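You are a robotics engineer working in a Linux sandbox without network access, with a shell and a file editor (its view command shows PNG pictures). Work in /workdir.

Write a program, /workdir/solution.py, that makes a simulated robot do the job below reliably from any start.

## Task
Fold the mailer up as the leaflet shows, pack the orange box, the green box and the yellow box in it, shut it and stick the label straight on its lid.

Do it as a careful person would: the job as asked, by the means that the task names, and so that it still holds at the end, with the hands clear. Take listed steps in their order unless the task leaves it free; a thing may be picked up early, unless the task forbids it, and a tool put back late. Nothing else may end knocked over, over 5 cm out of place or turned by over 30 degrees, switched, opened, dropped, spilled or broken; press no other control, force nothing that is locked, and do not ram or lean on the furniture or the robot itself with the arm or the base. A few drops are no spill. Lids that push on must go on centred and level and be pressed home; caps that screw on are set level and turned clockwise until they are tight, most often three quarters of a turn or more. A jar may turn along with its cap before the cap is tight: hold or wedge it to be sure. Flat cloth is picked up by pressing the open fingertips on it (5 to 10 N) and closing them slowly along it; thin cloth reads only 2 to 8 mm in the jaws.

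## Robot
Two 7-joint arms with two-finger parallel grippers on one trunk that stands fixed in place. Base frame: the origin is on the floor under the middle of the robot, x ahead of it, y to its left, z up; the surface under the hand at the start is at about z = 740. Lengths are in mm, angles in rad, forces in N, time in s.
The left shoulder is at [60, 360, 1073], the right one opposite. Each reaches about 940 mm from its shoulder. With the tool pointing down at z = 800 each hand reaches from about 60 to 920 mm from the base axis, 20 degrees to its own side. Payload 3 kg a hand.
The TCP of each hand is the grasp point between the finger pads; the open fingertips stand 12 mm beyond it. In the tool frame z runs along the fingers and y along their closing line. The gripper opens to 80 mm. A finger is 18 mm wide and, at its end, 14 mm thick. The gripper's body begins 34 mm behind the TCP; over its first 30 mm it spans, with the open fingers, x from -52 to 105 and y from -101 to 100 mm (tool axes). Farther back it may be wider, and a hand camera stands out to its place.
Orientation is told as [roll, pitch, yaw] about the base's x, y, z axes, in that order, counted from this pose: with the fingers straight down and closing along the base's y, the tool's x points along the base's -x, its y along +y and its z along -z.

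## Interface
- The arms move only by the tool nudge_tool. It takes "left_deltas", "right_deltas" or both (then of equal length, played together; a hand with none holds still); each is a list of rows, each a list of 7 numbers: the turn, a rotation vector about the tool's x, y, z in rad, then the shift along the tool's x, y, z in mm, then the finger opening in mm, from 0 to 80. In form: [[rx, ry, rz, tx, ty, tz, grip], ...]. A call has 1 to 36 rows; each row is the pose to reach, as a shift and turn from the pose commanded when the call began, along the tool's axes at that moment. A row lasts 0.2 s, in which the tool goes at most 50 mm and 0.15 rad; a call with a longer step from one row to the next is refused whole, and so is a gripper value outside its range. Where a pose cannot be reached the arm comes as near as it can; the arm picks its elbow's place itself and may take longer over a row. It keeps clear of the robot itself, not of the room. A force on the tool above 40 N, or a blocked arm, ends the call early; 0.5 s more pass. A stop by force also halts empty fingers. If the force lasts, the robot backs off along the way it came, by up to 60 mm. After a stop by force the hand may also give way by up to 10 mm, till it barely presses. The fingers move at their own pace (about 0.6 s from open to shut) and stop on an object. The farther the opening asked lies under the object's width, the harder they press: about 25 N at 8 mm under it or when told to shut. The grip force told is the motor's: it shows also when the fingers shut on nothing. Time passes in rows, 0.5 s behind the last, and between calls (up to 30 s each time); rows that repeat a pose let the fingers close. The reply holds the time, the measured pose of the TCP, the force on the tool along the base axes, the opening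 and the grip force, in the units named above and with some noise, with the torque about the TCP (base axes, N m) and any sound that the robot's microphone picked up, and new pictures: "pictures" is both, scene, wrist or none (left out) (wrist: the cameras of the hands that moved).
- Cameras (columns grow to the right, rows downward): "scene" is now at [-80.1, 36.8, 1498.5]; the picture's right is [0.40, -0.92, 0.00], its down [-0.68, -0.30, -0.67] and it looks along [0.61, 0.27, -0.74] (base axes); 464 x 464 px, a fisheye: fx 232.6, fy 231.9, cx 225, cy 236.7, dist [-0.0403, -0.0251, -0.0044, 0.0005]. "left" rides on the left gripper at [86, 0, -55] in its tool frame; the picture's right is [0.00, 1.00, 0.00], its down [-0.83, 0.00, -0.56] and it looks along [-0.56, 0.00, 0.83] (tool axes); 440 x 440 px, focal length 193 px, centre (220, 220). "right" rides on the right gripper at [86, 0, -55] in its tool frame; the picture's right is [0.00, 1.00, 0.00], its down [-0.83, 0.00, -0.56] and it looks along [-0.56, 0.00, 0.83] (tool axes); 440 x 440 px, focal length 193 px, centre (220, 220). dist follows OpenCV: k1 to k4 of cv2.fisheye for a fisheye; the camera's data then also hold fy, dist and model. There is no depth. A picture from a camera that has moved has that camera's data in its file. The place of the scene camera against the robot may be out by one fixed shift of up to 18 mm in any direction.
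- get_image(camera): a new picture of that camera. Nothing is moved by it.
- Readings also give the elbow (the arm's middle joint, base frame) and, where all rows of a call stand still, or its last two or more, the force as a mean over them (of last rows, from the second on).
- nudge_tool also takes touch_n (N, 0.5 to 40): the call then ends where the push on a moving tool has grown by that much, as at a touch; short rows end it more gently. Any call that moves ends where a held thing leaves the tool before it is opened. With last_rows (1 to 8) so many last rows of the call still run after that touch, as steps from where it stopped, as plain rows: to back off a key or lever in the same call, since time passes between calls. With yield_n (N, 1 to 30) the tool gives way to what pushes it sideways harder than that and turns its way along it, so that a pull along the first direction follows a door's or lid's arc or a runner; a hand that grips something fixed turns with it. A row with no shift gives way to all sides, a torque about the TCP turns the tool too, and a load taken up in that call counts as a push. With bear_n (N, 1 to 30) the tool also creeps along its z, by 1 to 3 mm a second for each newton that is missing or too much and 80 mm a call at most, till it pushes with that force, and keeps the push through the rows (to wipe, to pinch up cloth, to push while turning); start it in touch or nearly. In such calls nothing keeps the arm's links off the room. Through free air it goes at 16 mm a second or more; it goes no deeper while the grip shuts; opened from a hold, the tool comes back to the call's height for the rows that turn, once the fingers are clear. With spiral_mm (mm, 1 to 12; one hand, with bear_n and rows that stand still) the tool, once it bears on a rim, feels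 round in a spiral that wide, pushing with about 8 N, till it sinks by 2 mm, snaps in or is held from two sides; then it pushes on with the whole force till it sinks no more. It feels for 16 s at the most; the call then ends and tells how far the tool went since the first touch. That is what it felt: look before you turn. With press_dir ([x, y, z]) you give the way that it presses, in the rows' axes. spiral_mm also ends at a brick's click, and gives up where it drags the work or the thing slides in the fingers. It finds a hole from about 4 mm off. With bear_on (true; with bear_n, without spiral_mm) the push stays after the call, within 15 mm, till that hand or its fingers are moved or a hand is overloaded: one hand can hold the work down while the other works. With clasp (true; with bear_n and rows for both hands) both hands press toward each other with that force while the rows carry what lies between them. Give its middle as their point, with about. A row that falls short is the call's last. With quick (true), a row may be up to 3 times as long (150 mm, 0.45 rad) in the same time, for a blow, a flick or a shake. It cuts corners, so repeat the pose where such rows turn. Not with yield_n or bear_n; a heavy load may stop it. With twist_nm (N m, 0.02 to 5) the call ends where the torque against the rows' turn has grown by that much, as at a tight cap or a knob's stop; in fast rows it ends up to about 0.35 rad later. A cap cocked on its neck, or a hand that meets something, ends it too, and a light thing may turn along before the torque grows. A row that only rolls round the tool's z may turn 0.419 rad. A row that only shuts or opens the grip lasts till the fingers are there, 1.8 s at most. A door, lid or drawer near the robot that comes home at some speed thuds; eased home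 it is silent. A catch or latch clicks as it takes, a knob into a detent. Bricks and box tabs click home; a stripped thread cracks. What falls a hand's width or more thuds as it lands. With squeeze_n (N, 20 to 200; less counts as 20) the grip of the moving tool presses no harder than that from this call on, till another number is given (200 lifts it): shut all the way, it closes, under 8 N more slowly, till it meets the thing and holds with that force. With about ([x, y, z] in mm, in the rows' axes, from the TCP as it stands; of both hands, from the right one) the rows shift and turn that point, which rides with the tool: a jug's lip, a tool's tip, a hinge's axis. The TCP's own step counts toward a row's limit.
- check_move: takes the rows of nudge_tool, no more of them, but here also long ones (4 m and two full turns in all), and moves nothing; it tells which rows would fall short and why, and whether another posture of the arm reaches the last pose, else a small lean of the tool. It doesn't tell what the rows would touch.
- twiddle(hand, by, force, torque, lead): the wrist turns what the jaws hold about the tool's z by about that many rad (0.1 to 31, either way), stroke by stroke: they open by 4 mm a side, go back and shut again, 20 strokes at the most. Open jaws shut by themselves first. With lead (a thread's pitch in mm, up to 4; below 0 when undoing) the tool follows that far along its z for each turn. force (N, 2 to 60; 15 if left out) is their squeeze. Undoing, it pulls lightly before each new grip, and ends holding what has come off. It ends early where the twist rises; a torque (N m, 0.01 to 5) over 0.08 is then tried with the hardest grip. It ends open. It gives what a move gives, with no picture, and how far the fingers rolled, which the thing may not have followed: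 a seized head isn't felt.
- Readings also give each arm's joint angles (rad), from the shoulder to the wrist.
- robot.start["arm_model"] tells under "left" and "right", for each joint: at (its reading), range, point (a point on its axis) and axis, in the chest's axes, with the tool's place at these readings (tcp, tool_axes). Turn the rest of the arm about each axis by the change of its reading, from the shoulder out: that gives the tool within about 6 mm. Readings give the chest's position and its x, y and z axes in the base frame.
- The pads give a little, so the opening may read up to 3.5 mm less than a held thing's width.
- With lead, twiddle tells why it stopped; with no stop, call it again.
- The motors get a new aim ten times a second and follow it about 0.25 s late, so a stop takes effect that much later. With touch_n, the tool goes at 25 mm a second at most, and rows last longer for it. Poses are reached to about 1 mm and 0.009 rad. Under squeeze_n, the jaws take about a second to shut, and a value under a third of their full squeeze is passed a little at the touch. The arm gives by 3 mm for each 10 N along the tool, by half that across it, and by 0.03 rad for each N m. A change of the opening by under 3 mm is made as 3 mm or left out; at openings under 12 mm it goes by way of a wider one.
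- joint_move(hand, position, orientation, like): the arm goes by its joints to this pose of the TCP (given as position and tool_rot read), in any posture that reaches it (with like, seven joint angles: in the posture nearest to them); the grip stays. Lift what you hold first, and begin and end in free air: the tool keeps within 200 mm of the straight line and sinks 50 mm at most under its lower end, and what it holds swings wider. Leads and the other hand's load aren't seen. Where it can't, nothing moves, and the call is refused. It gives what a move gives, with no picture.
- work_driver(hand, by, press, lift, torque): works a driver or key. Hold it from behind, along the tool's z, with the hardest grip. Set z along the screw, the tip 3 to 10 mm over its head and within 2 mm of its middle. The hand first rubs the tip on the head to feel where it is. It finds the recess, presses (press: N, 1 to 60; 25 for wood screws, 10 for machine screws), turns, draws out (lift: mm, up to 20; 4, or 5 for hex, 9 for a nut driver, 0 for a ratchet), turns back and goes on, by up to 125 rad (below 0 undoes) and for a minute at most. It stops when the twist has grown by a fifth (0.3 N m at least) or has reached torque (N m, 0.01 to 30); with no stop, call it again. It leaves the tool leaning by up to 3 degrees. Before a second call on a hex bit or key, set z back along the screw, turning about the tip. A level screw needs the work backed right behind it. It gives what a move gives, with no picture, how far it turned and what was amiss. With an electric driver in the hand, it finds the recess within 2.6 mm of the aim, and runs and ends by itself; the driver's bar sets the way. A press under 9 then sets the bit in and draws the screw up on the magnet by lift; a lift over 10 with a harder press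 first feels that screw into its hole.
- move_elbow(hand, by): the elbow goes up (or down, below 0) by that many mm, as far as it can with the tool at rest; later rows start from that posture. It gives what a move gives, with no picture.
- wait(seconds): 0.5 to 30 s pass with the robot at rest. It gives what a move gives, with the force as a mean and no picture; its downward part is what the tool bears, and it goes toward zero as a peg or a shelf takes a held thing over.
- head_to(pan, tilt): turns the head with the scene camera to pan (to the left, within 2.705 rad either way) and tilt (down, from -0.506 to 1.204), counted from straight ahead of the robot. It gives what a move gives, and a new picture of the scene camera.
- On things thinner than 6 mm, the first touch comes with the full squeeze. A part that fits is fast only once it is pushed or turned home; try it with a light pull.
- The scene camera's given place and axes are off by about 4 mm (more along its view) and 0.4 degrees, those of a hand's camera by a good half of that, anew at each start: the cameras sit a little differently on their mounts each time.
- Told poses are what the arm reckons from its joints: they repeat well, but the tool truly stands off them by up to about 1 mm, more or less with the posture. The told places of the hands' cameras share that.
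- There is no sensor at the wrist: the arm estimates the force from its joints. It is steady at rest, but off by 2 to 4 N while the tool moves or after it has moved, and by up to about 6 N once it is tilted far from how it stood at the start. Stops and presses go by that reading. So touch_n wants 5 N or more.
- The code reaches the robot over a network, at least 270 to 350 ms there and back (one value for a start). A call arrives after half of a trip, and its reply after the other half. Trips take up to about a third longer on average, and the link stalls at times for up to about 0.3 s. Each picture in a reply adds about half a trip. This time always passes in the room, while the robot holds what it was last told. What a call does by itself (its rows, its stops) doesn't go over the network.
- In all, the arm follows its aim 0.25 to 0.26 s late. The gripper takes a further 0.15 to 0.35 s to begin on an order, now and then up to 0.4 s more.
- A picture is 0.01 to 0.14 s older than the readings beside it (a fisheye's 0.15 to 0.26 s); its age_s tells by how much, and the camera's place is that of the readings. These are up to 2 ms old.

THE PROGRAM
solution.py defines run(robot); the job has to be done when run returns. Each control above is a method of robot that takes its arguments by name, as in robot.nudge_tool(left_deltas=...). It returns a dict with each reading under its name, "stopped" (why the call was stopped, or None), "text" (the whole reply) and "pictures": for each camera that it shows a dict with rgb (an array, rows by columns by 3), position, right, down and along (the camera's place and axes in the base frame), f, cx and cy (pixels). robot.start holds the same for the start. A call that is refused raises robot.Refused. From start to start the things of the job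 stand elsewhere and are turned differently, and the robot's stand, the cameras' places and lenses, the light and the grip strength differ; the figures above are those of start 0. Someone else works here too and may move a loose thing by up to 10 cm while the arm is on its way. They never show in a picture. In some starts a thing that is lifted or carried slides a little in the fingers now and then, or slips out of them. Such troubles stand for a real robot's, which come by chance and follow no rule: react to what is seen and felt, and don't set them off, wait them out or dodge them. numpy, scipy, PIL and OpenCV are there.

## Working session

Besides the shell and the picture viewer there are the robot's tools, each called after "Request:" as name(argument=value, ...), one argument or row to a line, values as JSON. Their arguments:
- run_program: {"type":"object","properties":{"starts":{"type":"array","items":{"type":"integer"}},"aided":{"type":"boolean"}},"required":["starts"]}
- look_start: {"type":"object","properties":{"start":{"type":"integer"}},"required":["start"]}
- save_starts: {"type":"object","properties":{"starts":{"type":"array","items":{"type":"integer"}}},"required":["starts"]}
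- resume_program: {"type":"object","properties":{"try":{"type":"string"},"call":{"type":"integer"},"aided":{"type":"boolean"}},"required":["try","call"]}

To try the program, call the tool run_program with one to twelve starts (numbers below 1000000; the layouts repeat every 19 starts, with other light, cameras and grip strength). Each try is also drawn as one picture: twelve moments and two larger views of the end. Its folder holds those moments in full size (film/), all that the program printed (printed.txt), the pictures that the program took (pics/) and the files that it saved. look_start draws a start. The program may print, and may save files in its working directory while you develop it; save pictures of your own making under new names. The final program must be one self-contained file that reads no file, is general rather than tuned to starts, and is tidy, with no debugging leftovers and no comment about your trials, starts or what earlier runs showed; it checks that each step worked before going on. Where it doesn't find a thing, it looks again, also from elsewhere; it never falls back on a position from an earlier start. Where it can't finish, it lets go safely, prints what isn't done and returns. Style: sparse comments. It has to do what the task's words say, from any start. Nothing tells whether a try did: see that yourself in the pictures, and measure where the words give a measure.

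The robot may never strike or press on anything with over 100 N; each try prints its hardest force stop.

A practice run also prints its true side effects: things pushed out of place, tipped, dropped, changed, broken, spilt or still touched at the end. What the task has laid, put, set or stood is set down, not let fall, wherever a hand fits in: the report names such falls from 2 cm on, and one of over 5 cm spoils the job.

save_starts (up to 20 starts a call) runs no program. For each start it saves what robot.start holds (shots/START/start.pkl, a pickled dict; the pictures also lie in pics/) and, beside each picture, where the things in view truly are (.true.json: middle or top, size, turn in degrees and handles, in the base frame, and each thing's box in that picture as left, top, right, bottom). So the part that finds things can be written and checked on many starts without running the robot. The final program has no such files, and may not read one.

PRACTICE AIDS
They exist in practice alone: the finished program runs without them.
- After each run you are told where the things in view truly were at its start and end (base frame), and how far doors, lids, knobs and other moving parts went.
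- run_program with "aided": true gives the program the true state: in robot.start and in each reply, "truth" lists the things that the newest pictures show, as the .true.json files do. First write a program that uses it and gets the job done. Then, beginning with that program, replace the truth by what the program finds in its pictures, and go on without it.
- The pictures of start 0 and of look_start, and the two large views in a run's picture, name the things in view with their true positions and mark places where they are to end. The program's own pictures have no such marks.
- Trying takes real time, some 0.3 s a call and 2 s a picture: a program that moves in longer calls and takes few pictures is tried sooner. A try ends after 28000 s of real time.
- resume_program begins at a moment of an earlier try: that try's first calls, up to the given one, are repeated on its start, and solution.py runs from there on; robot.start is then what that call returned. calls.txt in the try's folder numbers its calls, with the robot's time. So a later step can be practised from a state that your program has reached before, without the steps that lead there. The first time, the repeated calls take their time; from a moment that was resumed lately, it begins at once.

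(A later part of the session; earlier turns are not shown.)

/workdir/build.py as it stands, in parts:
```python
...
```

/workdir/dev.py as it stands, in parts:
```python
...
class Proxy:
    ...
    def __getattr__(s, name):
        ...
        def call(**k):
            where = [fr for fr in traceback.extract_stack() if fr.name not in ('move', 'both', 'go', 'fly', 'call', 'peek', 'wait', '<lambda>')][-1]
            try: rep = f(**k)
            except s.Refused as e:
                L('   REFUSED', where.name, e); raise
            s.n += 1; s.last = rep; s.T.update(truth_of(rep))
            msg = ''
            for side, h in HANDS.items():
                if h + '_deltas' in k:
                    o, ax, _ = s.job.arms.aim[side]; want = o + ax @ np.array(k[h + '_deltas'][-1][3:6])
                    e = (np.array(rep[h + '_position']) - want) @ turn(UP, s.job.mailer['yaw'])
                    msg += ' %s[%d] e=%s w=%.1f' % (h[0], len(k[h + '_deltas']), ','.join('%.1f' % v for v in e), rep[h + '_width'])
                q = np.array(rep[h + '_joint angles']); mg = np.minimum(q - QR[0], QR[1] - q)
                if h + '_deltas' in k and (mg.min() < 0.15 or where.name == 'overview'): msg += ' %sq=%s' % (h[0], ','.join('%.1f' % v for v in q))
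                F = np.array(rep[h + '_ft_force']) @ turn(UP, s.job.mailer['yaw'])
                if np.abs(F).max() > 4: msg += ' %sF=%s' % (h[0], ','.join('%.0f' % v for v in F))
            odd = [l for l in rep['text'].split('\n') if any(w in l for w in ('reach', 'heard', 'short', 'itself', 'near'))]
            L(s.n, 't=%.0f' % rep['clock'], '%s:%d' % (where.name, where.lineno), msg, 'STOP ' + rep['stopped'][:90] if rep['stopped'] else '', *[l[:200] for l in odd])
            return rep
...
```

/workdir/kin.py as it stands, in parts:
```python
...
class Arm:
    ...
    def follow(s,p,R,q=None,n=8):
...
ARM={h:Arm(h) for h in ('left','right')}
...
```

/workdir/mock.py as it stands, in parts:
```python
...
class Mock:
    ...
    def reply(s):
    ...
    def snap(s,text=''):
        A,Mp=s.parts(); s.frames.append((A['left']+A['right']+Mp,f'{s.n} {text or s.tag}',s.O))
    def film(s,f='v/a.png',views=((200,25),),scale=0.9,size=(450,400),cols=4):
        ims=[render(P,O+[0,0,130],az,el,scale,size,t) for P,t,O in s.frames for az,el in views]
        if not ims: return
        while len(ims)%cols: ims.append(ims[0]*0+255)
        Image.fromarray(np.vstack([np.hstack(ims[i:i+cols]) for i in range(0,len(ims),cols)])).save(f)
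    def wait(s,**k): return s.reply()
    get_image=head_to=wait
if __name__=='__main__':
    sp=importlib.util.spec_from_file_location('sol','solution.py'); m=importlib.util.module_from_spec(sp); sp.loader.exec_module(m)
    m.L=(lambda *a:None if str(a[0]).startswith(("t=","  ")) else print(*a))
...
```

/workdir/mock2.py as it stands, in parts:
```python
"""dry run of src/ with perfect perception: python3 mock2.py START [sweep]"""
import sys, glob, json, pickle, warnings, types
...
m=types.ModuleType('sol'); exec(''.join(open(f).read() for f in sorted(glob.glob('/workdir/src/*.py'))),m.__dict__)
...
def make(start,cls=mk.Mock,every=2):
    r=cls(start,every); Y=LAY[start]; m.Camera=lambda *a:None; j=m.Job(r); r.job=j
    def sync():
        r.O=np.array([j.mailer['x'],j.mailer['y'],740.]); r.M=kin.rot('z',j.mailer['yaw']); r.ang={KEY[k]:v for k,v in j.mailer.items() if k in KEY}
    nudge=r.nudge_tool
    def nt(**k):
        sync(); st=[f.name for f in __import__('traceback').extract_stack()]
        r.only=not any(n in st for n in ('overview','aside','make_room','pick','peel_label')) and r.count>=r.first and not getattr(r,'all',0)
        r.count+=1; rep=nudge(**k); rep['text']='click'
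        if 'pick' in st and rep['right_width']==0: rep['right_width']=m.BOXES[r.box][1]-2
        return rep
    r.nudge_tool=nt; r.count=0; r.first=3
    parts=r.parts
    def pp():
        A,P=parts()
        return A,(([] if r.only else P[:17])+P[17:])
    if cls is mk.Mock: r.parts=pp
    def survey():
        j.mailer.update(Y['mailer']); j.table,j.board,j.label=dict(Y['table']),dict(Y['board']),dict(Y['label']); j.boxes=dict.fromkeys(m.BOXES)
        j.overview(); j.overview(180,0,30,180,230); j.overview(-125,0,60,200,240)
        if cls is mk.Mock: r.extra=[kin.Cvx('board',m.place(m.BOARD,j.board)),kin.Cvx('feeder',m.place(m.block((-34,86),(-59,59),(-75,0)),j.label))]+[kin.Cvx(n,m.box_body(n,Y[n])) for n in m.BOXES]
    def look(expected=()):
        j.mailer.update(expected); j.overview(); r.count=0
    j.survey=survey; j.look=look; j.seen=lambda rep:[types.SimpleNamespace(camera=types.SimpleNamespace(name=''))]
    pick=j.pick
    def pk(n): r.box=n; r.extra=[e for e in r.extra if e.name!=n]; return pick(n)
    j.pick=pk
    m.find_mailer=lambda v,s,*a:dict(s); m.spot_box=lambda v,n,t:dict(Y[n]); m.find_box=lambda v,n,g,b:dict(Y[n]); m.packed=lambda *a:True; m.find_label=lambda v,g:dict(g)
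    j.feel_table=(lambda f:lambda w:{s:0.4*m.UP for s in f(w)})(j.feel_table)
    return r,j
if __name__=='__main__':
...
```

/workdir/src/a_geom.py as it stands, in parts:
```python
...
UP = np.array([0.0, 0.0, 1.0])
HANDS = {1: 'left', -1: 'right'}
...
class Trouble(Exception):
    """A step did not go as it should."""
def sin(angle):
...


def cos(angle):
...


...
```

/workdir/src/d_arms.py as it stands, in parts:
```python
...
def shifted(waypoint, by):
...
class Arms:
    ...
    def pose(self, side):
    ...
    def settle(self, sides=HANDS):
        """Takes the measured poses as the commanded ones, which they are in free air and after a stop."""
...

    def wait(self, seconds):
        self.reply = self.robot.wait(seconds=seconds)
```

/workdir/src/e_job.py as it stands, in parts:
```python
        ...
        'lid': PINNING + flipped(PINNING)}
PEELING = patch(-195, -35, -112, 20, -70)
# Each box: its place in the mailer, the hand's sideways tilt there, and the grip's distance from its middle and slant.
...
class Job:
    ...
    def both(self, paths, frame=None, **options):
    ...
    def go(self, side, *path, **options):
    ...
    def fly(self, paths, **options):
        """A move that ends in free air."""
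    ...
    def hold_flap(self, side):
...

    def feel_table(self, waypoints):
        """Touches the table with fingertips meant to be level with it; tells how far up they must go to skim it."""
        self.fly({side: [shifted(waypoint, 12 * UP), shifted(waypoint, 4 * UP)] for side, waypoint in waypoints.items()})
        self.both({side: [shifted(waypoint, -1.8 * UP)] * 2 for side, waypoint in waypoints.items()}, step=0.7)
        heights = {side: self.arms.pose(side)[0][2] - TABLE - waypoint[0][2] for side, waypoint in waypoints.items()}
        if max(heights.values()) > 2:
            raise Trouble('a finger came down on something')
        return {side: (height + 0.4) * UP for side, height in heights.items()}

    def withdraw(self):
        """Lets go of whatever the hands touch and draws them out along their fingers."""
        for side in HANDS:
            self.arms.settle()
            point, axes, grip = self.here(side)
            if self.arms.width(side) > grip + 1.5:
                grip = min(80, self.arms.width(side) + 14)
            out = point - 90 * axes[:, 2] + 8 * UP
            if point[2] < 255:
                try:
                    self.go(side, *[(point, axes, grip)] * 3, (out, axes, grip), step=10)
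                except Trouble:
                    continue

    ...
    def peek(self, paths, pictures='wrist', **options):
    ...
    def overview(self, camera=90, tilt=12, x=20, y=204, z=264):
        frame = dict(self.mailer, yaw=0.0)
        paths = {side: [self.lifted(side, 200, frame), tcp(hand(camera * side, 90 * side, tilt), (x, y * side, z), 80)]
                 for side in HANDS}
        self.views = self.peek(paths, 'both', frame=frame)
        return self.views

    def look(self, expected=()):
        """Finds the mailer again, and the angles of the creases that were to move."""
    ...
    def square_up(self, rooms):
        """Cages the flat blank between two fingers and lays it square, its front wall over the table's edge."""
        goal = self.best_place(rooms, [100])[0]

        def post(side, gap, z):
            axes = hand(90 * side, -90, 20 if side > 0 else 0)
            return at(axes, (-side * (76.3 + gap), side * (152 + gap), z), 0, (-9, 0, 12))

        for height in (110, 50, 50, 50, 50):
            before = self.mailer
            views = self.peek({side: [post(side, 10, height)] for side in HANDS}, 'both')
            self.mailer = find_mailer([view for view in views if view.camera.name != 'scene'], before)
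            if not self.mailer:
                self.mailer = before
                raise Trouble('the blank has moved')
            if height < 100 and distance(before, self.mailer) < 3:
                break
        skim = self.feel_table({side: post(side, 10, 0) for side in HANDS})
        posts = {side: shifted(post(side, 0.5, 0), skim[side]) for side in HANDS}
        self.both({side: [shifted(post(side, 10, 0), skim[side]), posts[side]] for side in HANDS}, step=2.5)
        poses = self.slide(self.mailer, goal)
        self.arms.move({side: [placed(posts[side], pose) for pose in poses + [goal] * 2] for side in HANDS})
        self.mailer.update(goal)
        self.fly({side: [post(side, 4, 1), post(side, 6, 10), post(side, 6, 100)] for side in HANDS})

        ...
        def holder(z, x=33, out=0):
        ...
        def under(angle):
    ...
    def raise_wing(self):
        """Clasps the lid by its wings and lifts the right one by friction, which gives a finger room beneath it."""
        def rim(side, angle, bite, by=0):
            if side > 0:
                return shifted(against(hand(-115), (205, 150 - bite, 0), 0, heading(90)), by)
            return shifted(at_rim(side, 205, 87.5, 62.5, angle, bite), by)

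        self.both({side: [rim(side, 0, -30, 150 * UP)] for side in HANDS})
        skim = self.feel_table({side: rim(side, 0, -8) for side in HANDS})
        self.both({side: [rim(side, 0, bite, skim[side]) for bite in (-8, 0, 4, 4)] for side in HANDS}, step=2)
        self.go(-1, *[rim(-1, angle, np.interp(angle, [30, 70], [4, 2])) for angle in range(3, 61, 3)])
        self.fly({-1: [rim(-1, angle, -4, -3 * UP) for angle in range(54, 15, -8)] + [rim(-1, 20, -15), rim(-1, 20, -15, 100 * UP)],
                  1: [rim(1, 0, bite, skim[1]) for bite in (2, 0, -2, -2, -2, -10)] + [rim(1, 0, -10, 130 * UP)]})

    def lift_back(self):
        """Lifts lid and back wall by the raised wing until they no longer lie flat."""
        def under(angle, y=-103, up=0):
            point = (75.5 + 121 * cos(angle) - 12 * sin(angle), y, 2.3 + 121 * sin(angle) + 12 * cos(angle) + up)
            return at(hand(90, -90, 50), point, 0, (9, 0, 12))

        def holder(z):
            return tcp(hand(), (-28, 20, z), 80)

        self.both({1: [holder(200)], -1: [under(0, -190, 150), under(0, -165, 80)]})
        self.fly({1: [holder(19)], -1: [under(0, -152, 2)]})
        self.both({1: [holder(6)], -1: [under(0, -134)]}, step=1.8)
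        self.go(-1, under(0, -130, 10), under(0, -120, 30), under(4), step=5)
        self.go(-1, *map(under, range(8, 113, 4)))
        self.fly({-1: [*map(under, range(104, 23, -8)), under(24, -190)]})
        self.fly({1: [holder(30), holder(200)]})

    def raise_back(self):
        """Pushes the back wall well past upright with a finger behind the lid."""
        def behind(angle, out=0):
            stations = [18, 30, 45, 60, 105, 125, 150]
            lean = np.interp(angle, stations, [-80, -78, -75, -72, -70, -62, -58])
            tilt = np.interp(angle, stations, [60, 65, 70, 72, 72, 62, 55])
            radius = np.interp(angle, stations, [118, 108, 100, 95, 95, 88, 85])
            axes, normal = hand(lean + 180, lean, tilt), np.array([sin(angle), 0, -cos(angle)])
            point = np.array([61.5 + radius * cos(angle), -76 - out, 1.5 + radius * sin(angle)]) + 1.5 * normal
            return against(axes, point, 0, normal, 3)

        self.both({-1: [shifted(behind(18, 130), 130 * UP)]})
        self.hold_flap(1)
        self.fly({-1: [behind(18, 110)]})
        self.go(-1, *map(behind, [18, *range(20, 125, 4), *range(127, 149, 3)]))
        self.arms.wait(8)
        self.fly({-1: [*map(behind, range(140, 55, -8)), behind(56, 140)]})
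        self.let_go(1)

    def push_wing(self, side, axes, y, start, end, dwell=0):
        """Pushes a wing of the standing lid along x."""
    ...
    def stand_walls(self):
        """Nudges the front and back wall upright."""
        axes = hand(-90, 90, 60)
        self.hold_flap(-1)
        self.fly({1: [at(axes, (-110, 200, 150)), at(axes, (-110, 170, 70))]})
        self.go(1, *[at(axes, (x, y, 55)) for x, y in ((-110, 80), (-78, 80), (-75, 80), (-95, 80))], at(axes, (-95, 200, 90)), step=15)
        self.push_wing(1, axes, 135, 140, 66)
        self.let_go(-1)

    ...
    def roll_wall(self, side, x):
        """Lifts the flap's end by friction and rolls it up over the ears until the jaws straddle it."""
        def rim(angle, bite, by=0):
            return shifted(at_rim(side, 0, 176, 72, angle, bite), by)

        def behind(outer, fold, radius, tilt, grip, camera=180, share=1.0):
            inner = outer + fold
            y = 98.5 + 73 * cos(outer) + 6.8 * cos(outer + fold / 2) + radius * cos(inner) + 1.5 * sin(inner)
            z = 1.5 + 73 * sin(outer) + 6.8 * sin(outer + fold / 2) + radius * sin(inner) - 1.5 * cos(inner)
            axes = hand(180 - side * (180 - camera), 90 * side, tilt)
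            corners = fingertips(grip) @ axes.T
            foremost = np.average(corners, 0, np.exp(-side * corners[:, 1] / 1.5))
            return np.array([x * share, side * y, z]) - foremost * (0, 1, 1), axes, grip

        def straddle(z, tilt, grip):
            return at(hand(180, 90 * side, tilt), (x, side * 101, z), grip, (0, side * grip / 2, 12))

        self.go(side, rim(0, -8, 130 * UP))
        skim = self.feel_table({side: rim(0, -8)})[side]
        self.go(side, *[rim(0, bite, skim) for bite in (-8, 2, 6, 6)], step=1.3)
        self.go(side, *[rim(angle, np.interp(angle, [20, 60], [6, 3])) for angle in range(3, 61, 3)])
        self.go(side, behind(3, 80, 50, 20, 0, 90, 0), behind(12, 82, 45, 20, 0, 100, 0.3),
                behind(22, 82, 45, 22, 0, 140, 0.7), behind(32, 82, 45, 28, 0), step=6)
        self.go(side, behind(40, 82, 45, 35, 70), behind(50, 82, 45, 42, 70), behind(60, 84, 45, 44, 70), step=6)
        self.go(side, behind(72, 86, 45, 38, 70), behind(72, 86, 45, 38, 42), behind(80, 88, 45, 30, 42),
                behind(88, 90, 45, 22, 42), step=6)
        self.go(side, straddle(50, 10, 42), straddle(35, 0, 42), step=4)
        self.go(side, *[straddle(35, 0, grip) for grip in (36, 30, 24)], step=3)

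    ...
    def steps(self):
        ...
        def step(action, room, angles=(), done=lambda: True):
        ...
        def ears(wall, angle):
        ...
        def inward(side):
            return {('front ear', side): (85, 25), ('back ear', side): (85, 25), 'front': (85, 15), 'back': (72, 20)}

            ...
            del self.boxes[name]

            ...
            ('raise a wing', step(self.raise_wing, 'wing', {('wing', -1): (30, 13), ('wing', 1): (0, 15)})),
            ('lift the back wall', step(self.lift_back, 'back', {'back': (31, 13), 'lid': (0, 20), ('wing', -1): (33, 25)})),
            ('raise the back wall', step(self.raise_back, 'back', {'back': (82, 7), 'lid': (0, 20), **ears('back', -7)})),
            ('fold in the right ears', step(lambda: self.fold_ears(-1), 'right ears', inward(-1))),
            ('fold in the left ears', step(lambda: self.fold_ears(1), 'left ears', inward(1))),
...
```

View /workdir/v/a.png

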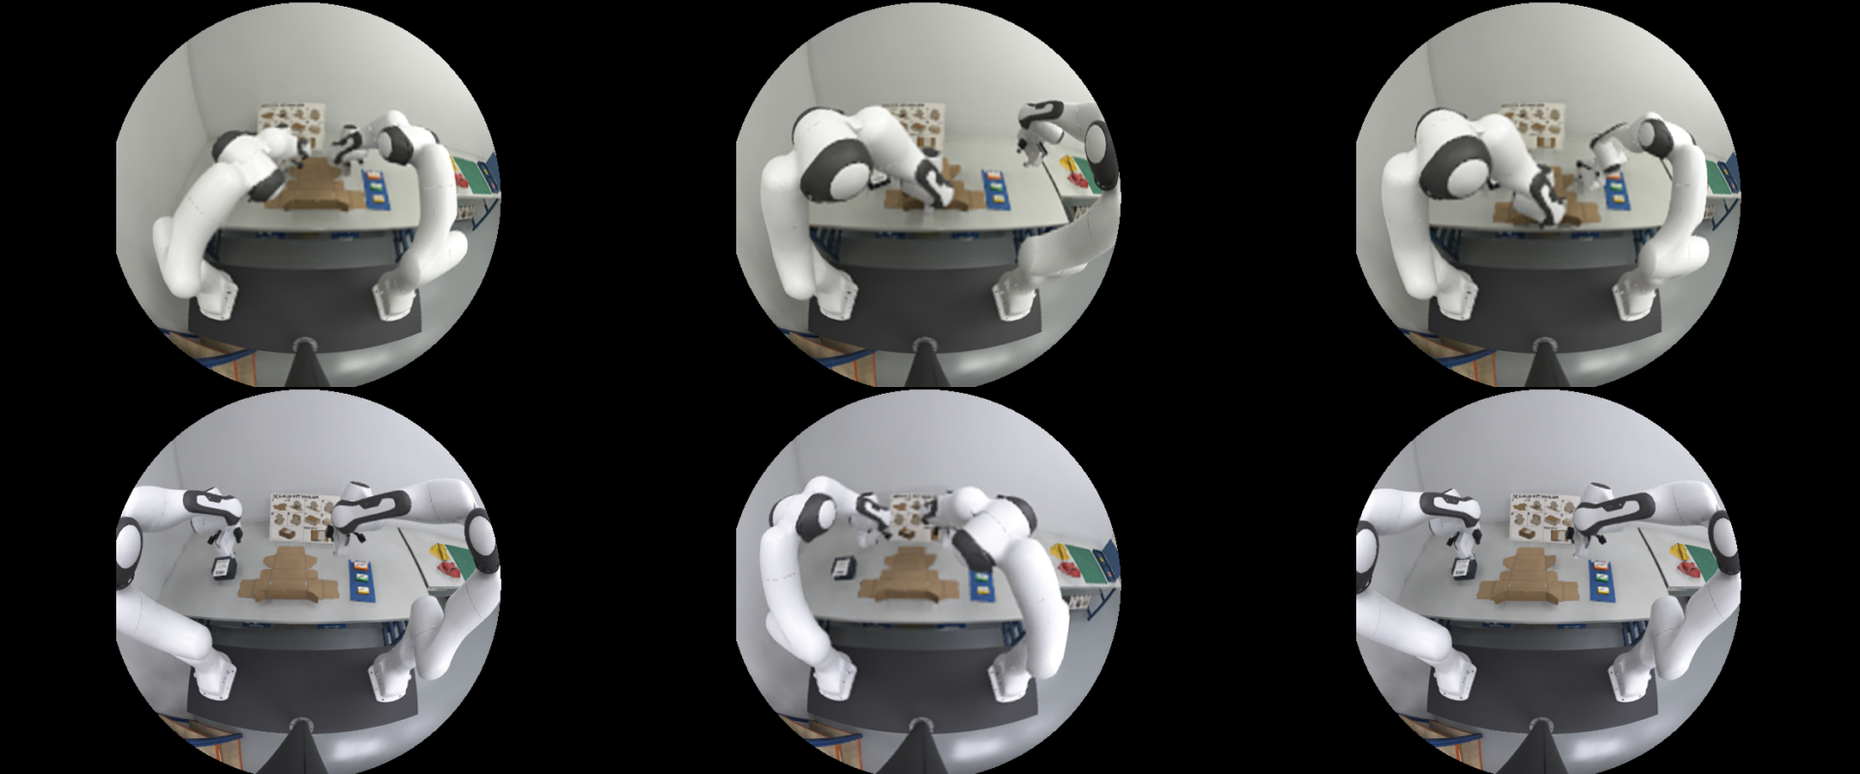

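```bash
cd /workdir && grep -h STOP runs/060_start{9,17}/log.txt | cut -c1-250; sed -n '/== 6/,$p' runs/060_start0/log.txt | grep -v "make_room" | sed 's/ [lr]q=[-0-9.,]*//g' | cut -c1-215
```

```text
8 t=32 feel_table:686  l[10] e=0.0,0.2,2.1 w=1.8 r[10] e=-0.2,-0.3,2.4 w=0.0 STOP stopped in row 8 (left hand): the force on the tool passed its limit at 40 N (the readings
8 t=31 feel_table:686  l[10] e=0.3,-0.1,2.6 w=2.0 r[10] e=-0.1,-0.1,2.7 w=0.0 STOP stopped in row 9 (left hand): the force on the tool passed its limit at 40 N (the readings
== 6 fold in the right ears call 46
   ROOM right ears now 23 best (506.4,115.0,0.0) 30
47 t=198 press:668  l[7] e=0.5,1.4,-0.6 w=80.2 
48 t=201 press:669  l[9] e=0.7,1.2,9.0 w=80.2 lF=-2,4,25 
49 t=208 push_wing:903  lF=-2,3,25 r[31] e=-0.7,0.6,0.7 w=0.0 rF=4,2,-0 
50 t=210 push_wing:904  lF=-3,3,25 r[6] e=0.9,-0.7,-0.5 w=0.0 rF=5,2,-1 
51 t=212 push_wing:905  lF=-2,3,25 r[5] e=-0.3,-1.0,-0.5 w=0.0 rF=4,2,-1 
52 t=214 fold_ears:916  lF=-3,3,26 r[5] e=1.2,-0.1,0.4 w=80.2 
53 t=218 fold_ears:917  lF=-2,3,25 r[8] e=-0.4,-0.8,-0.9 w=80.2 
54 t=221 fold_ears:918  lF=-2,3,24 r[13] e=-0.5,-1.0,-1.1 w=43.3 rF=4,-0,-0 
55 t=225 fold_ears:919  lF=-1,2,24 r[15] e=-0.1,-0.3,-0.7 w=0.0 
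56 t=229 fold_ears:920  lF=-1,3,24 r[16] e=-0.2,-1.4,-1.0 w=0.0 
57 t=231 fold_ears:921  lF=-1,3,24 r[7] e=-0.2,-0.9,-0.9 w=48.3 
58 t=234 fold_ears:922  lF=-1,3,24 r[8] e=-0.1,-2.2,-1.2 w=40.3 
59 t=236 fold_ears:923  lF=-1,3,24 r[6] e=0.0,-1.1,-0.7 w=74.9 
60 t=240 fold_ears:924  lF=-1,3,24 
61 t=242 fold_ears:925  lF=-0,3,24 r[3] e=-0.2,-1.4,-0.9 w=75.2 
62 t=246 fold_ears:926  lF=-0,3,24 
63 t=249 fold_ears:927  lF=0,3,24 r[10] e=-1.2,-0.5,-0.6 w=50.2 
64 t=251 let_go:681  l[4] e=0.6,-1.1,0.2 w=80.2 
65 t=259 overview:718  l[29] e=-0.3,1.2,0.1 w=80.2 r[29] e=2.0,-0.3,-0.2 w=80.2 
   SEEN (502.7,104.0,0.4) true (502.0,104.0,0.0) tilt 0 ov=0.96 F=78/? B=59/? lFE=-24/? lBE=-5/-5 rFE=88/85 rBE=91/88 rW=31/31 cpu 0.7
== 7 fold in the left ears call 65
   ROOM left ears now -28 best (486.4,55.0,0.0) 15
70 t=276 overview:718  l[7] e=0.8,-0.1,1.5 w=80.2 r[7] e=-0.4,0.5,-0.1 w=80.2 
   SEEN (475.7,56.6,0.4) true (475.0,56.0,0.0) tilt 0 ov=0.95 F=91/? B=63/? lFE=-24/-24 lBE=-4/-5 rFE=88/85 rBE=91/88 rW=31/31 cpu 0.4
71 t=280 press:668  r[7] e=0.4,-0.8,0.0 w=80.2 
72 t=282 press:669  r[9] e=0.7,-0.4,9.9 w=80.2 rF=-7,-3,28 
73 t=289 fold_ears:916  l[27] e=-0.7,-0.5,-0.1 w=80.2 rF=-7,-2,30 
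74 t=291 fold_ears:917  l[8] e=0.0,-0.0,-0.1 w=80.2 rF=-6,-2,27 
75 t=295 fold_ears:918  l[13] e=-0.0,0.6,-0.7 w=44.1 rF=-2,-4,26 
76 t=299 fold_ears:919  l[15] e=-0.1,-0.4,0.2 w=0.0 rF=-1,-3,25 
77 t=303 fold_ears:920  l[16] e=0.4,0.3,-0.2 w=0.0 rF=-1,-3,25 
78 t=305 fold_ears:921  l[7] e=-0.2,0.6,-0.9 w=48.6 rF=-2,-3,26 
79 t=308 fold_ears:922  l[8] e=0.9,1.0,-0.0 w=39.5 rF=0,-3,26 
80 t=310 fold_ears:923  l[6] e=0.4,0.1,0.1 w=75.2 rF=0,-3,25 
81 t=314 fold_ears:924  rF=0,-3,26 
82 t=316 fold_ears:925  l[3] e=0.4,0.5,-0.4 w=75.2 rF=0,-3,26 
83 t=320 fold_ears:926  rF=0,-3,26 
84 t=322 fold_ears:927  l[10] e=0.3,-0.4,0.2 w=50.5 rF=0,-4,26 
85 t=324 let_go:681  r[4] e=-0.1,0.5,-0.1 w=80.2 
86 t=331 overview:718  l[29] e=1.0,0.8,-0.3 w=80.2 r[29] e=0.2,-0.7,-0.3 w=80.2 
   SEEN (479.9,54.6,-0.6) true (479.0,55.0,-1.0) tilt 0 ov=0.96 F=75/? B=62/? lFE=92/88 lBE=81/79 rFE=88/85 rBE=91/88 rW=31/31 cpu 0.5
== 8 stand the walls upright call 86
   ROOM left ears now 17 best (486.4,55.0,0.0) 15
87 t=335 press:668  r[7] e=0.6,0.2,0.2 w=80.2 
88 t=338 press:669  r[9] e=1.1,0.4,9.8 w=80.2 rF=-3,-1,27 
89 t=344 stand_walls:934  l[27] e=-0.8,0.2,0.0 w=0.0 rF=-3,0,28 
90 t=350 stand_walls:935  l[22] e=0.1,-0.2,-0.2 w=0.0 rF=-3,-1,27 
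91 t=353 push_wing:903  l[11] e=0.6,15.4,1.4 w=0.0 STOP stopped in row 11 (right hand): the force on the tool passed its limit at 40 N (the readin
   WITHDRAW stopped in row 11 (right hand): the force on the tool passed attempt:1188 stand_walls:936 push_wing:903 fly:650 both:643 move:553
92 t=356 withdraw:702  l[13] e=0.2,2.6,-0.6 w=0.0 
93 t=360 withdraw:702  r[13] e=0.6,-0.3,-0.1 w=80.2 
94 t=366 overview:718  l[28] e=0.4,-0.2,-0.5 w=80.2 r[28] e=0.3,-0.1,-0.5 w=80.2 
   SEEN (483.1,52.2,-2.0) true (483.0,52.0,-2.0) tilt 0 ov=0.96 F=92/? B=62/? lFE=92/88 lBE=81/79 rFE=88/85 rBE=91/88 rW=31/31 cpu 0.5
   ROOM left ears now 14 best (486.4,55.0,0.0) 15
95 t=370 press:668  r[7] e=-0.3,-0.3,-0.1 w=80.2 
96 t=373 press:669  r[9] e=0.4,0.2,9.8 w=80.2 rF=-5,-1,28 
97 t=380 stand_walls:934  l[27] e=-0.4,0.7,1.2 w=0.0 rF=-5,0,28 
98 t=385 stand_walls:935  l[22] e=-0.2,0.4,-1.0 w=0.0 rF=-5,-1,27 
99 t=388 push_wing:903  l[11] e=2.2,13.8,0.1 w=0.0 STOP stopped in row 11 (right hand): the force on the tool passed its limit at 40 N (the readin
   WITHDRAW stopped in row 11 (right hand): the force on the tool passed attempt:1188 stand_walls:936 push_wing:903 fly:650 both:643 move:553
100 t=392 withdraw:702  l[13] e=-0.1,1.8,0.3 w=0.0 rF=-1,-1,4 
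101 t=395 withdraw:702  r[13] e=-0.4,-0.5,-0.8 w=80.2 
102 t=402 overview:718  l[28] e=-0.4,-0.9,-0.1 w=79.4 r[28] e=-0.6,-0.4,-1.1 w=80.2 
   SEEN (486.5,49.1,-3.0) true (486.0,48.0,-3.0) tilt 0 ov=0.96 F=92/? B=64/? lFE=93/88 lBE=81/79 rFE=89/85 rBE=91/88 rW=31/31 cpu 0.8
   ROOM left ears now 9 best (486.4,55.0,0.0) 15
103 t=406 press:668  r[7] e=-0.0,0.2,0.3 w=80.2 
104 t=409 press:669  r[9] e=0.1,0.0,9.8 w=79.8 rF=-4,-1,28 
105 t=415 stand_walls:934  l[27] e=0.9,0.4,-1.4 w=0.0 rF=-4,-1,28 
106 t=421 stand_walls:935  l[22] e=0.2,-1.3,1.3 w=0.0 lF=4,0,0 rF=-2,-2,27 
107 t=424 push_wing:903  l[11] e=4.8,9.9,5.8 w=0.0 lF=7,16,8 rF=-1,-3,25 
108 t=427 push_wing:904  l[6] e=-5.0,-9.5,-5.3 w=0.0 lF=6,0,0 rF=-2,-3,27 
109 t=430 push_wing:905  l[5] e=-3.5,-10.8,-5.1 w=0.0 rF=-1,-3,27 
110 t=432 let_go:681  r[4] e=0.1,-0.3,-0.2 w=80.2 
111 t=439 overview:718  l[29] e=0.6,0.7,-0.1 w=79.4 r[29] e=0.4,0.5,0.3 w=80.2 
   SEEN (486.9,45.6,-3.1) true (486.0,47.0,-3.0) tilt 0 ov=0.95 F=92/? B=85/? lFE=93/88 lBE=80/79 rFE=89/85 rBE=91/88 rW=29/31 cpu 0.5
   WITHDRAW it does not look as it should run:1348 <lambda>:1205 attempt:1195
FAILED stand the walls upright it does not look as it should
```

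```bash
cd /workdir && python3 - <<'E'
s=open('src/e_job.py').read()
def rep(a,b,n=1):
    global s
    assert s.count(a)>=1,a
    s=s.replace(a,b)
def cut(a,b,new):
    global s
    i=s.index(a); j=s.index(b,i); s=s[:i]+new+s[j:]
cut("    def feel_table(","    def withdraw(",'''    def skim(self, waypoints):
        """Lowers fingertips till they all but touch the table."""
        self.fly({side: [shifted(waypoint, 12 * UP), shifted(waypoint, 4 * UP)] for side, waypoint in waypoints.items()})
        self.both({side: [waypoint] for side, waypoint in waypoints.items()}, step=1)
        if any(self.arms.pose(side)[0][2] - self.arms.aim[side][0][2] > 1.7 for side in waypoints):
            raise Trouble('a finger came down on something')

''')
cut("        skim = self.feel_table({side: post","        poses = self.slide",'''        self.skim({side: post(side, 10, SKIM) for side in HANDS})
        posts = {side: post(side, 0.5, SKIM) for side in HANDS}
        self.both({side: [posts[side]] for side in HANDS}, step=2.5)
''')
rep("        skim = self.feel_table({side: rim(side, 0, -8) for side in HANDS})","        self.skim({side: rim(side, 0, -8, SKIM * UP) for side in HANDS})")
rep("rim(side, 0, bite, skim[side]) for bite in (-8, 0, 4, 4)]","rim(side, 0, bite, SKIM * UP) for bite in (0, 4, 4)]")
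rep("rim(1, 0, bite, skim[1])","rim(1, 0, bite, SKIM * UP)")
rep("        skim = self.feel_table({side: rim(0, -8)})[side]","        self.skim({side: rim(0, -8, SKIM * UP)})")
rep("rim(0, bite, skim) for bite in (-8, 2, 6, 6)]","rim(0, bite, SKIM * UP) for bite in (2, 6, 6)]")
rep("PEELING = ","SKIM = 1.0\nPEELING = ")
rep('''        self.fly({-1: [*map(under, range(104, 23, -8)), under(24, -190)]})
        self.fly({1: [holder(30), holder(200)]})
''','''        self.fly({-1: [*map(under, range(104, 31, -8))]})
        # The finger stays under the wing while the hold is changed, or the blank would tip onto its lid.
        self.fly({1: [holder(30), holder(150)]})
        self.hold_flap(1)
        self.fly({-1: [under(24), under(24, -190)]})
''')
rep('''        self.both({-1: [shifted(behind(18, 130), 130 * UP)]})
        self.hold_flap(1)
        self.fly({-1: [behind(18, 110)]})
''','''        if self.mailer['back'] < 20:
            self.lift_back()
        else:
            self.go(-1, shifted(behind(18, 130), 130 * UP))
            self.hold_flap(1)
        self.fly({-1: [behind(18, 110)]})
''')
rep('''            ('lift the back wall', step(self.lift_back, 'back', {'back': (31, 13), 'lid': (0, 20), ('wing', -1): (33, 25)})),
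            ('raise the back wall', step(self.raise_back, 'back', {'back': (82, 7), 'lid': (0, 20), **ears('back', -7)})),
''','''            ('raise the back wall', step(self.raise_back, 'back', {'back': (82, 7), 'lid': (0, 20), ('wing', -1): (33, 30),
                                                                  **ears('back', -4)})),
''')
rep("self.push_wing(1, axes, 135, 140, 66)","self.push_wing(1, axes, 135, 95 + 135 * cos(self.mailer['back']) / sin(self.mailer['back']), 66)")
rep("'front': (85, 15), 'back': (72, 20)}","'front': (80, 20), 'back': (64, 25)}")
rep('''        self.views = self.peek(paths, 'both', frame=frame)
''','''        self.views = self.peek(paths, 'both', frame=frame)
        for side in HANDS:
            self.arms.raise_elbow(side)
''')
open('src/e_job.py','w').write(s)
s=open('src/d_arms.py').read()
rep('''    def wait(self''','''    def raise_elbow(self, side):
        """Brings an elbow that has swung aside back up."""
        if abs(self.reply[HANDS[side] + '_joint angles'][2]) > 0.5:
            self.reply = self.robot.move_elbow(hand=HANDS[side], by=150)
            self.settle([side])

    def wait(self''')
open('src/d_arms.py','w').write(s)
s=open('dev.py').read()
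rep("if h + '_deltas' in k and (mg.min() < 0.15 or where.name == 'overview')","if h + '_deltas' in k and mg.min() < 0.15 or k.get('hand') == h")
rep("s.last = rep;","s.last = rep if rep['pictures'] else s.last;")
open('dev.py','w').write(s)
s=open('mock2.py').read()
rep("    j.feel_table=(lambda f:lambda w:{s:0.4*m.UP for s in f(w)})(j.feel_table)\n","")
open('mock2.py','w').write(s)
s=open('mock.py').read()
rep("    get_image=head_to=wait","    get_image=head_to=wait\n    def move_elbow(s,hand,by):\n        s.q[hand]=ARM[hand].follow(*s.P[hand])[0]; return s.reply()")
open('mock.py','w').write(s)
E
TO="raise the back wall" python3 mock2.py 0 | grep "back wall" | cut -c1-200; python3 build.py stop=11
```

```text
28 raise the back wall rblock/table:4.8
29 raise the back wall lfing+/base:-9.0 lfing-/base:-9.0 rblock/table:2.8
30 raise the back wall rblock/table:6.1
31 raise the back wall lbody/rfing-:22.2
```

Request:
run_program(
  starts=[0,9,17,2],
  aided=true,
)

```text
start 0: the program ran to its end; ended at 500 s after 136 calls; force stops 0; side effects: none; picture: runs/061_start0/film.png
truly, at the start (base frame, mm): mailer middle [523.0, 65.0, 741.0], turned -95.0 degrees; orange box middle [584.0, -273.0, 756.0], turned -84.0 degrees; mailer inside top [527.0, 64.0, 743.0], turned -95.0 degrees; green box middle [668.0, -269.0, 756.0], turned -91.0 degrees; yellow box middle [752.0, -264.0, 756.0], turned -85.0 degrees; label middle [661.0, 444.0, 815.0], turned -91.0 degrees; mailer left back ear middle [629.0, 179.0, 741.0], turned to 0.0 degrees (shut 90.0, open 0.0); mailer left outer wall middle [534.0, 199.0, 741.0], turned to 0.0 degrees (shut 90.0, open 0.0); mailer left wall top middle [537.0, 239.0, 741.0], turned to 0.0 degrees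 (shut 90.0, open 0.0); mailer left inner wall middle [540.0, 278.0, 741.0], turned to 0.0 degrees (shut 90.0, open 0.0); mailer left lid wing middle [726.0, 163.0, 741.0], turned to 0.0 degrees (shut 90.0, open 0.0); mailer right inner wall middle [506.0, -149.0, 741.0], turned to 0.0 degrees (shut 90.0, open 0.0); mailer back wall middle [621.0, 57.0, 741.0], turned to -0.0 degrees (shut 90.0, open 0.0); service kit board middle [669.0, -268.0, 744.0], turned -87.0 degrees; mailer left front ear middle [437.0, 195.0, 741.0], turned to -0.0 degrees (shut 90.0, open 0.0); mailer right wall top middle [509.0, -110.0, 741.0], turned to 0.0 degrees (shut 90.0, open 0.0)
truly, at the end (base frame, mm): mailer middle [479.0, 55.0, 748.0], turned -90.0 degrees; orange box middle [584.0, -273.0, 756.0], turned -84.0 degrees; mailer inside top [483.0, 55.0, 749.0], turned -90.0 degrees; green box middle [668.0, -269.0, 756.0], turned -91.0 degrees; label middle [661.0, 444.0, 815.0], turned -91.0 degrees; mailer right front ear middle [440.0, -42.0, 791.0], turned to 84.2 degrees (shut 90.0, open 0.0); mailer left front ear middle [441.0, 148.0, 791.0], turned to 95.2 degrees (shut 90.0, open 0.0); mailer right inner wall middle [478.0, -159.0, 748.0], turned to 0.8 degrees (shut 90.0, open 0.0); mailer left inner wall middle [480.0, 269.0, 748.0], turned to 0.6 degrees (shut 90.0, open 0.0); mailer right wall top middle [478.0, -120.0, 748.0], turned to -0.9 degrees (shut 90.0, open 0.0); mailer left wall top middle [479.0, 230.0, 748.0], turned to -0.4 degrees (shut 90.0, open 0.0); mailer right outer wall middle [478.0, -80.0, 748.0], turned to 0.1 degrees (shut 90.0, open 0.0); mailer left outer wall middle [479.0, 190.0, 748.0], turned to 0.0 degrees (shut 90.0, open 0.0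); mailer right back ear middle [575.0, -42.0, 769.0], turned to 85.6 degrees (shut 90.0, open 0.0); mailer left back ear middle [576.0, 165.0, 764.0], turned to 55.5 degrees (shut 90.0, open 0.0); mailer front wall middle [413.0, 56.0, 789.0], turned to 78.1 degrees (shut 90.0, open 0.0)
truly, parts that move: mailer left back ear turns from 90 (shut) to 0 (open) degrees: 0 at the start, -6.6 to 98.2 on the way, 55.5 at the end; mailer left outer wall turns from 90 (shut) to 0 (open) degrees: 0 at the start, -1.2 to 0.5 on the way, 0 at the end; mailer left wall top turns from 90 (shut) to 0 (open) degrees: 0 at the start, -0.9 to 0.2 on the way, -0.4 at the end; mailer left inner wall turns from 90 (shut) to 0 (open) degrees: 0 at the start, 0 to 1.1 on the way, 0.6 at the end; mailer left lid wing turns from 90 (shut) to 0 (open) degrees: 0 at the start, 0 to 0.1 on the way, 0.1 at the end; mailer right inner wall turns from 90 (shut) to 0 (open) degrees: 0 at the start, -0.2 to 1.1 on the way, 0.8 at the end; mailer back wall turns from 90 (shut) to 0 (open) degrees: -0 at the start, -0 to 139 on the way, 9 at the end; mailer left front ear turns from 90 (shut) to 0 (open) degrees: -0 at the start, -49.9 to 162 on the way, 95.2 at the end
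Stopped in 6 fold in the left ears: it does not look as it should

start 9: the program ran to its end; ended at 461 s after 125 calls; force stops 0; side effects: none; picture: runs/061_start9/film.png
truly, at the start (base frame, mm): mailer middle [379.0, -63.0, 741.0], turned -89.0 degrees; orange box middle [602.0, -343.0, 756.0], turned 115.0 degrees; mailer inside top [383.0, -63.0, 743.0], turned -89.0 degrees; green box middle [524.0, -374.0, 756.0], turned 108.0 degrees; yellow box middle [446.0, -405.0, 756.0], turned 114.0 degrees; label middle [501.0, 381.0, 815.0], turned -83.0 degrees; service kit board middle [523.0, -375.0, 744.0], turned 112.0 degrees; mailer left back ear middle [473.0, 62.0, 741.0], turned to 0.0 degrees (shut 90.0, open 0.0); mailer left lid wing middle [571.0, 56.0, 741.0], turned to 0.0 degrees (shut 90.0, open 0.0); mailer back wall middle [477.0, -61.0, 741.0], turned to -0.0 degrees (shut 90.0, open 0.0); mailer left outer wall middle [376.0, 72.0, 741.0], turned to 0.0 degrees (shut 90.0, open 0.0); mailer left wall top middle [376.0, 112.0, 741.0], turned to 0.0 degrees (shut 90.0, open 0.0); mailer lid middle [574.0, -59.0, 741.0], turned to -0.0 degrees (shut 90.0, open 0.0); mailer left inner wall middle [375.0, 151.0, 741.0], turned to 0.0 degrees (shut 90.0, open 0.0); mailer right inner wall middle [383.0, -277.0, 741.0], turned to 0.0 degrees (shut 90.0, open 0.0); mailer right lid wing middle [576.0, -173.0, 741.0], turned to 0.0 degrees (shut 90.0, open 0.0)
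truly, at the end (base frame, mm): mailer middle [423.0, -41.0, 747.0], turned -92.0 degrees; orange box middle [602.0, -343.0, 756.0], turned 115.0 degrees; mailer inside top [427.0, -41.0, 748.0], turned -92.0 degrees; green box middle [524.0, -374.0, 756.0], turned 108.0 degrees; yellow box middle [446.0, -405.0, 756.0], turned 114.0 degrees; label middle [500.0, 387.0, 815.0], turned -85.0 degrees; mailer left front ear middle [386.0, 56.0, 792.0], turned to 89.7 degrees (shut 90.0, open 0.0); mailer right front ear middle [380.0, -137.0, 792.0], turned to 83.1 degrees (shut 90.0, open 0.0); mailer left inner wall middle [430.0, 173.0, 747.0], turned to 0.7 degrees (shut 90.0, open 0.0); mailer right inner wall middle [416.0, -255.0, 747.0], turned to 0.8 degrees (shut 90.0, open 0.0); mailer left wall top middle [428.0, 134.0, 747.0], turned to -0.6 degrees (shut 90.0, open 0.0); mailer right wall top middle [417.0, -215.0, 747.0], turned to -0.9 degrees (shut 90.0, open 0.0); mailer left outer wall middle [427.0, 94.0, 747.0], turned to 0.1 degrees (shut 90.0, open 0.0); mailer right outer wall middle [418.0, -175.0, 747.0], turned to 0.1 degrees (shut 90.0, open 0.0); mailer right back ear middle [516.0, -140.0, 769.0], turned to 86.7 degrees (shut 90.0, open 0.0); mailer left back ear middle [523.0, 67.0, 764.0], turned to 55.0 degrees (shut 90.0, open 0.0)
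truly, parts that move: mailer left back ear turns from 90 (shut) to 0 (open) degrees: 0 at the start, -7.1 to 95.8 on the way, 55 at the end; mailer left lid wing turns from 90 (shut) to 0 (open) degrees: 0 at the start, -1.4 to 0 on the way, -1.2 at the end; mailer back wall turns from 90 (shut) to 0 (open) degrees: -0 at the start, -0 to 139.5 on the way, 13.2 at the end; mailer left outer wall turns from 90 (shut) to 0 (open) degrees: 0 at the start, -0.5 to 2 on the way, 0.1 at the end; mailer left wall top turns from 90 (shut) to 0 (open) degrees: 0 at the start, -1.1 to 0 on the way, -0.6 at the end; mailer lid turns from 90 (shut) to 0 (open) degrees: -0 at the start, -0.8 to 2 on the way, -0.2 at the end; mailer left inner wall turns from 90 (shut) to 0 (open) degrees: 0 at the start, 0 to 1.2 on the way, 0.7 at the end; mailer right inner wall turns from 90 (shut) to 0 (open) degrees: 0 at the start, 0 to 1.3 on the way, 0.8 at the end
Stopped in 6 fold in the left ears: it does not look as it should

start 17: the program ran to its end; ended at 452 s after 121 calls; force stops 0; side effects: none; picture: runs/061_start17/film.png
truly, at the start (base frame, mm): mailer middle [444.0, 102.0, 741.0], turned -114.0 degrees; orange box middle [624.0, -317.0, 756.0], turned 86.0 degrees; mailer inside top [448.0, 100.0, 743.0], turned -114.0 degrees; green box middle [540.0, -308.0, 756.0], turned 79.0 degrees; yellow box middle [457.0, -298.0, 756.0], turned 85.0 degrees; label middle [558.0, 428.0, 815.0], turned -85.0 degrees; mailer left inner wall middle [531.0, 298.0, 741.0], turned to 0.0 degrees (shut 90.0, open 0.0); mailer left back ear middle [582.0, 175.0, 741.0], turned to 0.0 degrees (shut 90.0, open 0.0); label feeder middle [584.0, 431.0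, 777.0], turned -85.0 degrees; mailer left wall top middle [515.0, 262.0, 741.0], turned to 0.0 degrees (shut 90.0, open 0.0); mailer left outer wall middle [499.0, 225.0, 741.0], turned to 0.0 degrees (shut 90.0, open 0.0); service kit board middle [539.0, -308.0, 744.0], turned 83.0 degrees; mailer left lid wing middle [668.0, 128.0, 741.0], turned to 0.0 degrees (shut 90.0, open 0.0); mailer left front ear middle [405.0, 253.0, 741.0], turned to -0.0 degrees (shut 90.0, open 0.0); mailer back wall middle [534.0, 62.0, 741.0], turned to -0.0 degrees (shut 90.0, open 0.0); mailer lid middle [622.0, 23.0, 741.0], turned to -0.0 degrees (shut 90.0, open 0.0)
truly, at the end (base frame, mm): mailer middle [407.0, 40.0, 741.0], turned -91.0 degrees; orange box middle [624.0, -317.0, 756.0], turned 86.0 degrees; mailer inside top [411.0, 40.0, 743.0], turned -91.0 degrees; green box middle [540.0, -308.0, 756.0], turned 79.0 degrees; yellow box middle [457.0, -298.0, 756.0], turned 85.0 degrees; label middle [558.0, 428.0, 815.0], turned -85.0 degrees; mailer right lid wing middle [472.0, -72.0, 875.0], turned to 31.4 degrees (shut 90.0, open 0.0); mailer left lid wing middle [490.0, 153.0, 873.0], turned to 1.3 degrees (shut 90.0, open 0.0); mailer tuck flap middle [502.0, 38.0, 965.0], turned to -0.7 degrees (shut 90.0, open 0.0); mailer left back ear middle [448.0, 136.0, 781.0], turned to 86.2 degrees (shut 90.0, open 0.0); mailer right back ear middle [445.0, -58.0, 781.0], turned to 84.9 degrees (shut 90.0, open 0.0); mailer lid middle [488.0, 38.0, 873.0], turned to 1.3 degrees (shut 90.0, open 0.0); mailer left front ear middle [375.0, 138.0, 776.0], turned to 84.1 degrees (shut 90.0, open 0.0); mailer right front ear middle [372.0, -57.0, 776.0], turned to 85.3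 degrees (shut 90.0, open 0.0); mailer left inner wall middle [410.0, 254.0, 742.0], turned to 0.8 degrees (shut 90.0, open 0.0); mailer left wall top middle [409.0, 215.0, 742.0], turned to -0.6 degrees (shut 90.0, open 0.0)
truly, parts that move: mailer left inner wall turns from 90 (shut) to 0 (open) degrees: 0 at the start, 0 to 1.2 on the way, 0.8 at the end; mailer left back ear turns from 90 (shut) to 0 (open) degrees: 0 at the start, -7.8 to 146 on the way, 86.2 at the end; mailer left wall top turns from 90 (shut) to 0 (open) degrees: 0 at the start, -1.1 to 0 on the way, -0.6 at the end; mailer left outer wall turns from 90 (shut) to 0 (open) degrees: 0 at the start, -0.7 to 0.6 on the way, 0.1 at the end; mailer left lid wing turns from 90 (shut) to 0 (open) degrees: 0 at the start, 0 to 6 on the way, 1.3 at the end; mailer left front ear turns from 90 (shut) to 0 (open) degrees: -0 at the start, -50.1 to 145.6 on the way, 84.1 at the end; mailer back wall turns from 90 (shut) to 0 (open) degrees: -0 at the start, -0 to 139.8 on the way, 80.6 at the end; mailer lid turns from 90 (shut) to 0 (open) degrees: -0 at the start, -1.1 to 2.7 on the way, 1.3 at the end
Stopped in 7 stand the walls upright: it does not look as it should

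start 2: the program ran to its end; ended at 463 s after 133 calls; force stops 0; side effects: none; picture: runs/061_start2/film.png
truly, at the start (base frame, mm): mailer middle [455.0, -37.0, 741.0], turned -91.0 degrees; orange box middle [673.0, -384.0, 756.0], turned 88.0 degrees; mailer inside top [459.0, -37.0, 743.0], turned -91.0 degrees; green box middle [590.0, -376.0, 756.0], turned 81.0 degrees; yellow box middle [506.0, -368.0, 756.0], turned 87.0 degrees; label middle [618.0, 248.0, 815.0], turned -61.0 degrees; mailer right inner wall middle [452.0, -251.0, 741.0], turned to 0.0 degrees (shut 90.0, open 0.0); mailer right wall top middle [453.0, -212.0, 741.0], turned to 0.0 degrees (shut 90.0, open 0.0); mailer right outer wall middle [453.0, -172.0, 741.0], turned to 0.0 degrees (shut 90.0, open 0.0); service kit board middle [589.0, -376.0, 744.0], turned 85.0 degrees; mailer right back ear middle [550.0, -161.0, 741.0], turned to 0.0 degrees (shut 90.0, open 0.0); mailer left front ear middle [360.0, 87.0, 741.0], turned to -0.0 degrees (shut 90.0, open 0.0); mailer left outer wall middle [457.0, 98.0, 741.0], turned to 0.0 degrees (shut 90.0, open 0.0); mailer right front ear middle [357.0, -159.0, 741.0], turned to 0.0 degrees (shut 90.0, open 0.0); mailer front wall middle [357.0, -36.0, 741.0], turned to 0.0 degrees (shut 90.0, open 0.0); mailer left wall top middle [458.0, 138.0, 741.0], turned to 0.0 degrees (shut 90.0, open 0.0)
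truly, at the end (base frame, mm): mailer middle [412.0, 114.0, 742.0], turned -91.0 degrees; orange box middle [673.0, -384.0, 756.0], turned 88.0 degrees; mailer inside top [416.0, 114.0, 743.0], turned -91.0 degrees; green box middle [590.0, -377.0, 756.0], turned 81.0 degrees; yellow box middle [506.0, -370.0, 756.0], turned 87.0 degrees; label middle [618.0, 248.0, 815.0], turned -61.0 degrees; mailer right lid wing middle [495.0, 3.0, 873.0], turned to 32.3 degrees (shut 90.0, open 0.0); mailer left lid wing middle [510.0, 227.0, 870.0], turned to 1.5 degrees (shut 90.0, open 0.0); mailer tuck flap middle [535.0, 113.0, 959.0], turned to -0.3 degrees (shut 90.0, open 0.0); mailer left back ear middle [462.0, 224.0, 782.0], turned to 55.9 degrees (shut 90.0, open 0.0); mailer right back ear middle [456.0, 17.0, 783.0], turned to 86.3 degrees (shut 90.0, open 0.0); mailer lid middle [510.0, 113.0, 869.0], turned to 1.2 degrees (shut 90.0, open 0.0); mailer right front ear middle [377.0, 16.0, 776.0], turned to 84.2 degrees (shut 90.0, open 0.0); mailer left front ear middle [379.0, 207.0, 776.0], turned to 94.1 degrees (shut 90.0, open 0.0); mailer left inner wall middle [414.0, 328.0, 742.0], turned to 0.7 degrees (shut 90.0, open 0.0); mailer right inner wall middle [410.0, -100.0, 742.0], turned to 0.8 degrees (shut 90.0, open 0.0)
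truly, parts that move: mailer right inner wall turns from 90 (shut) to 0 (open) degrees: 0 at the start, -0.2 to 1.2 on the way, 0.8 at the end; mailer right wall top turns from 90 (shut) to 0 (open) degrees: 0 at the start, -1.1 to 0 on the way, -0.9 at the end; mailer right outer wall turns from 90 (shut) to 0 (open) degrees: 0 at the start, -0.1 to 0.7 on the way, 0.1 at the end; mailer right back ear turns from 90 (shut) to 0 (open) degrees: 0 at the start, -5.5 to 146.5 on the way, 86.3 at the end; mailer left front ear turns from 90 (shut) to 0 (open) degrees: -0 at the start, -42.6 to 158.4 on the way, 94.1 at the end; mailer left outer wall turns from 90 (shut) to 0 (open) degrees: 0 at the start, -0.2 to 0.7 on the way, 0 at the end; mailer right front ear turns from 90 (shut) to 0 (open) degrees: 0 at the start, -42.6 to 146.4 on the way, 84.2 at the end; mailer front wall turns from 90 (shut) to 0 (open) degrees: 0 at the start, 0 to 152 on the way, 90.8 at the end
Stopped in 7 stand the walls upright: it does not look as it should
```

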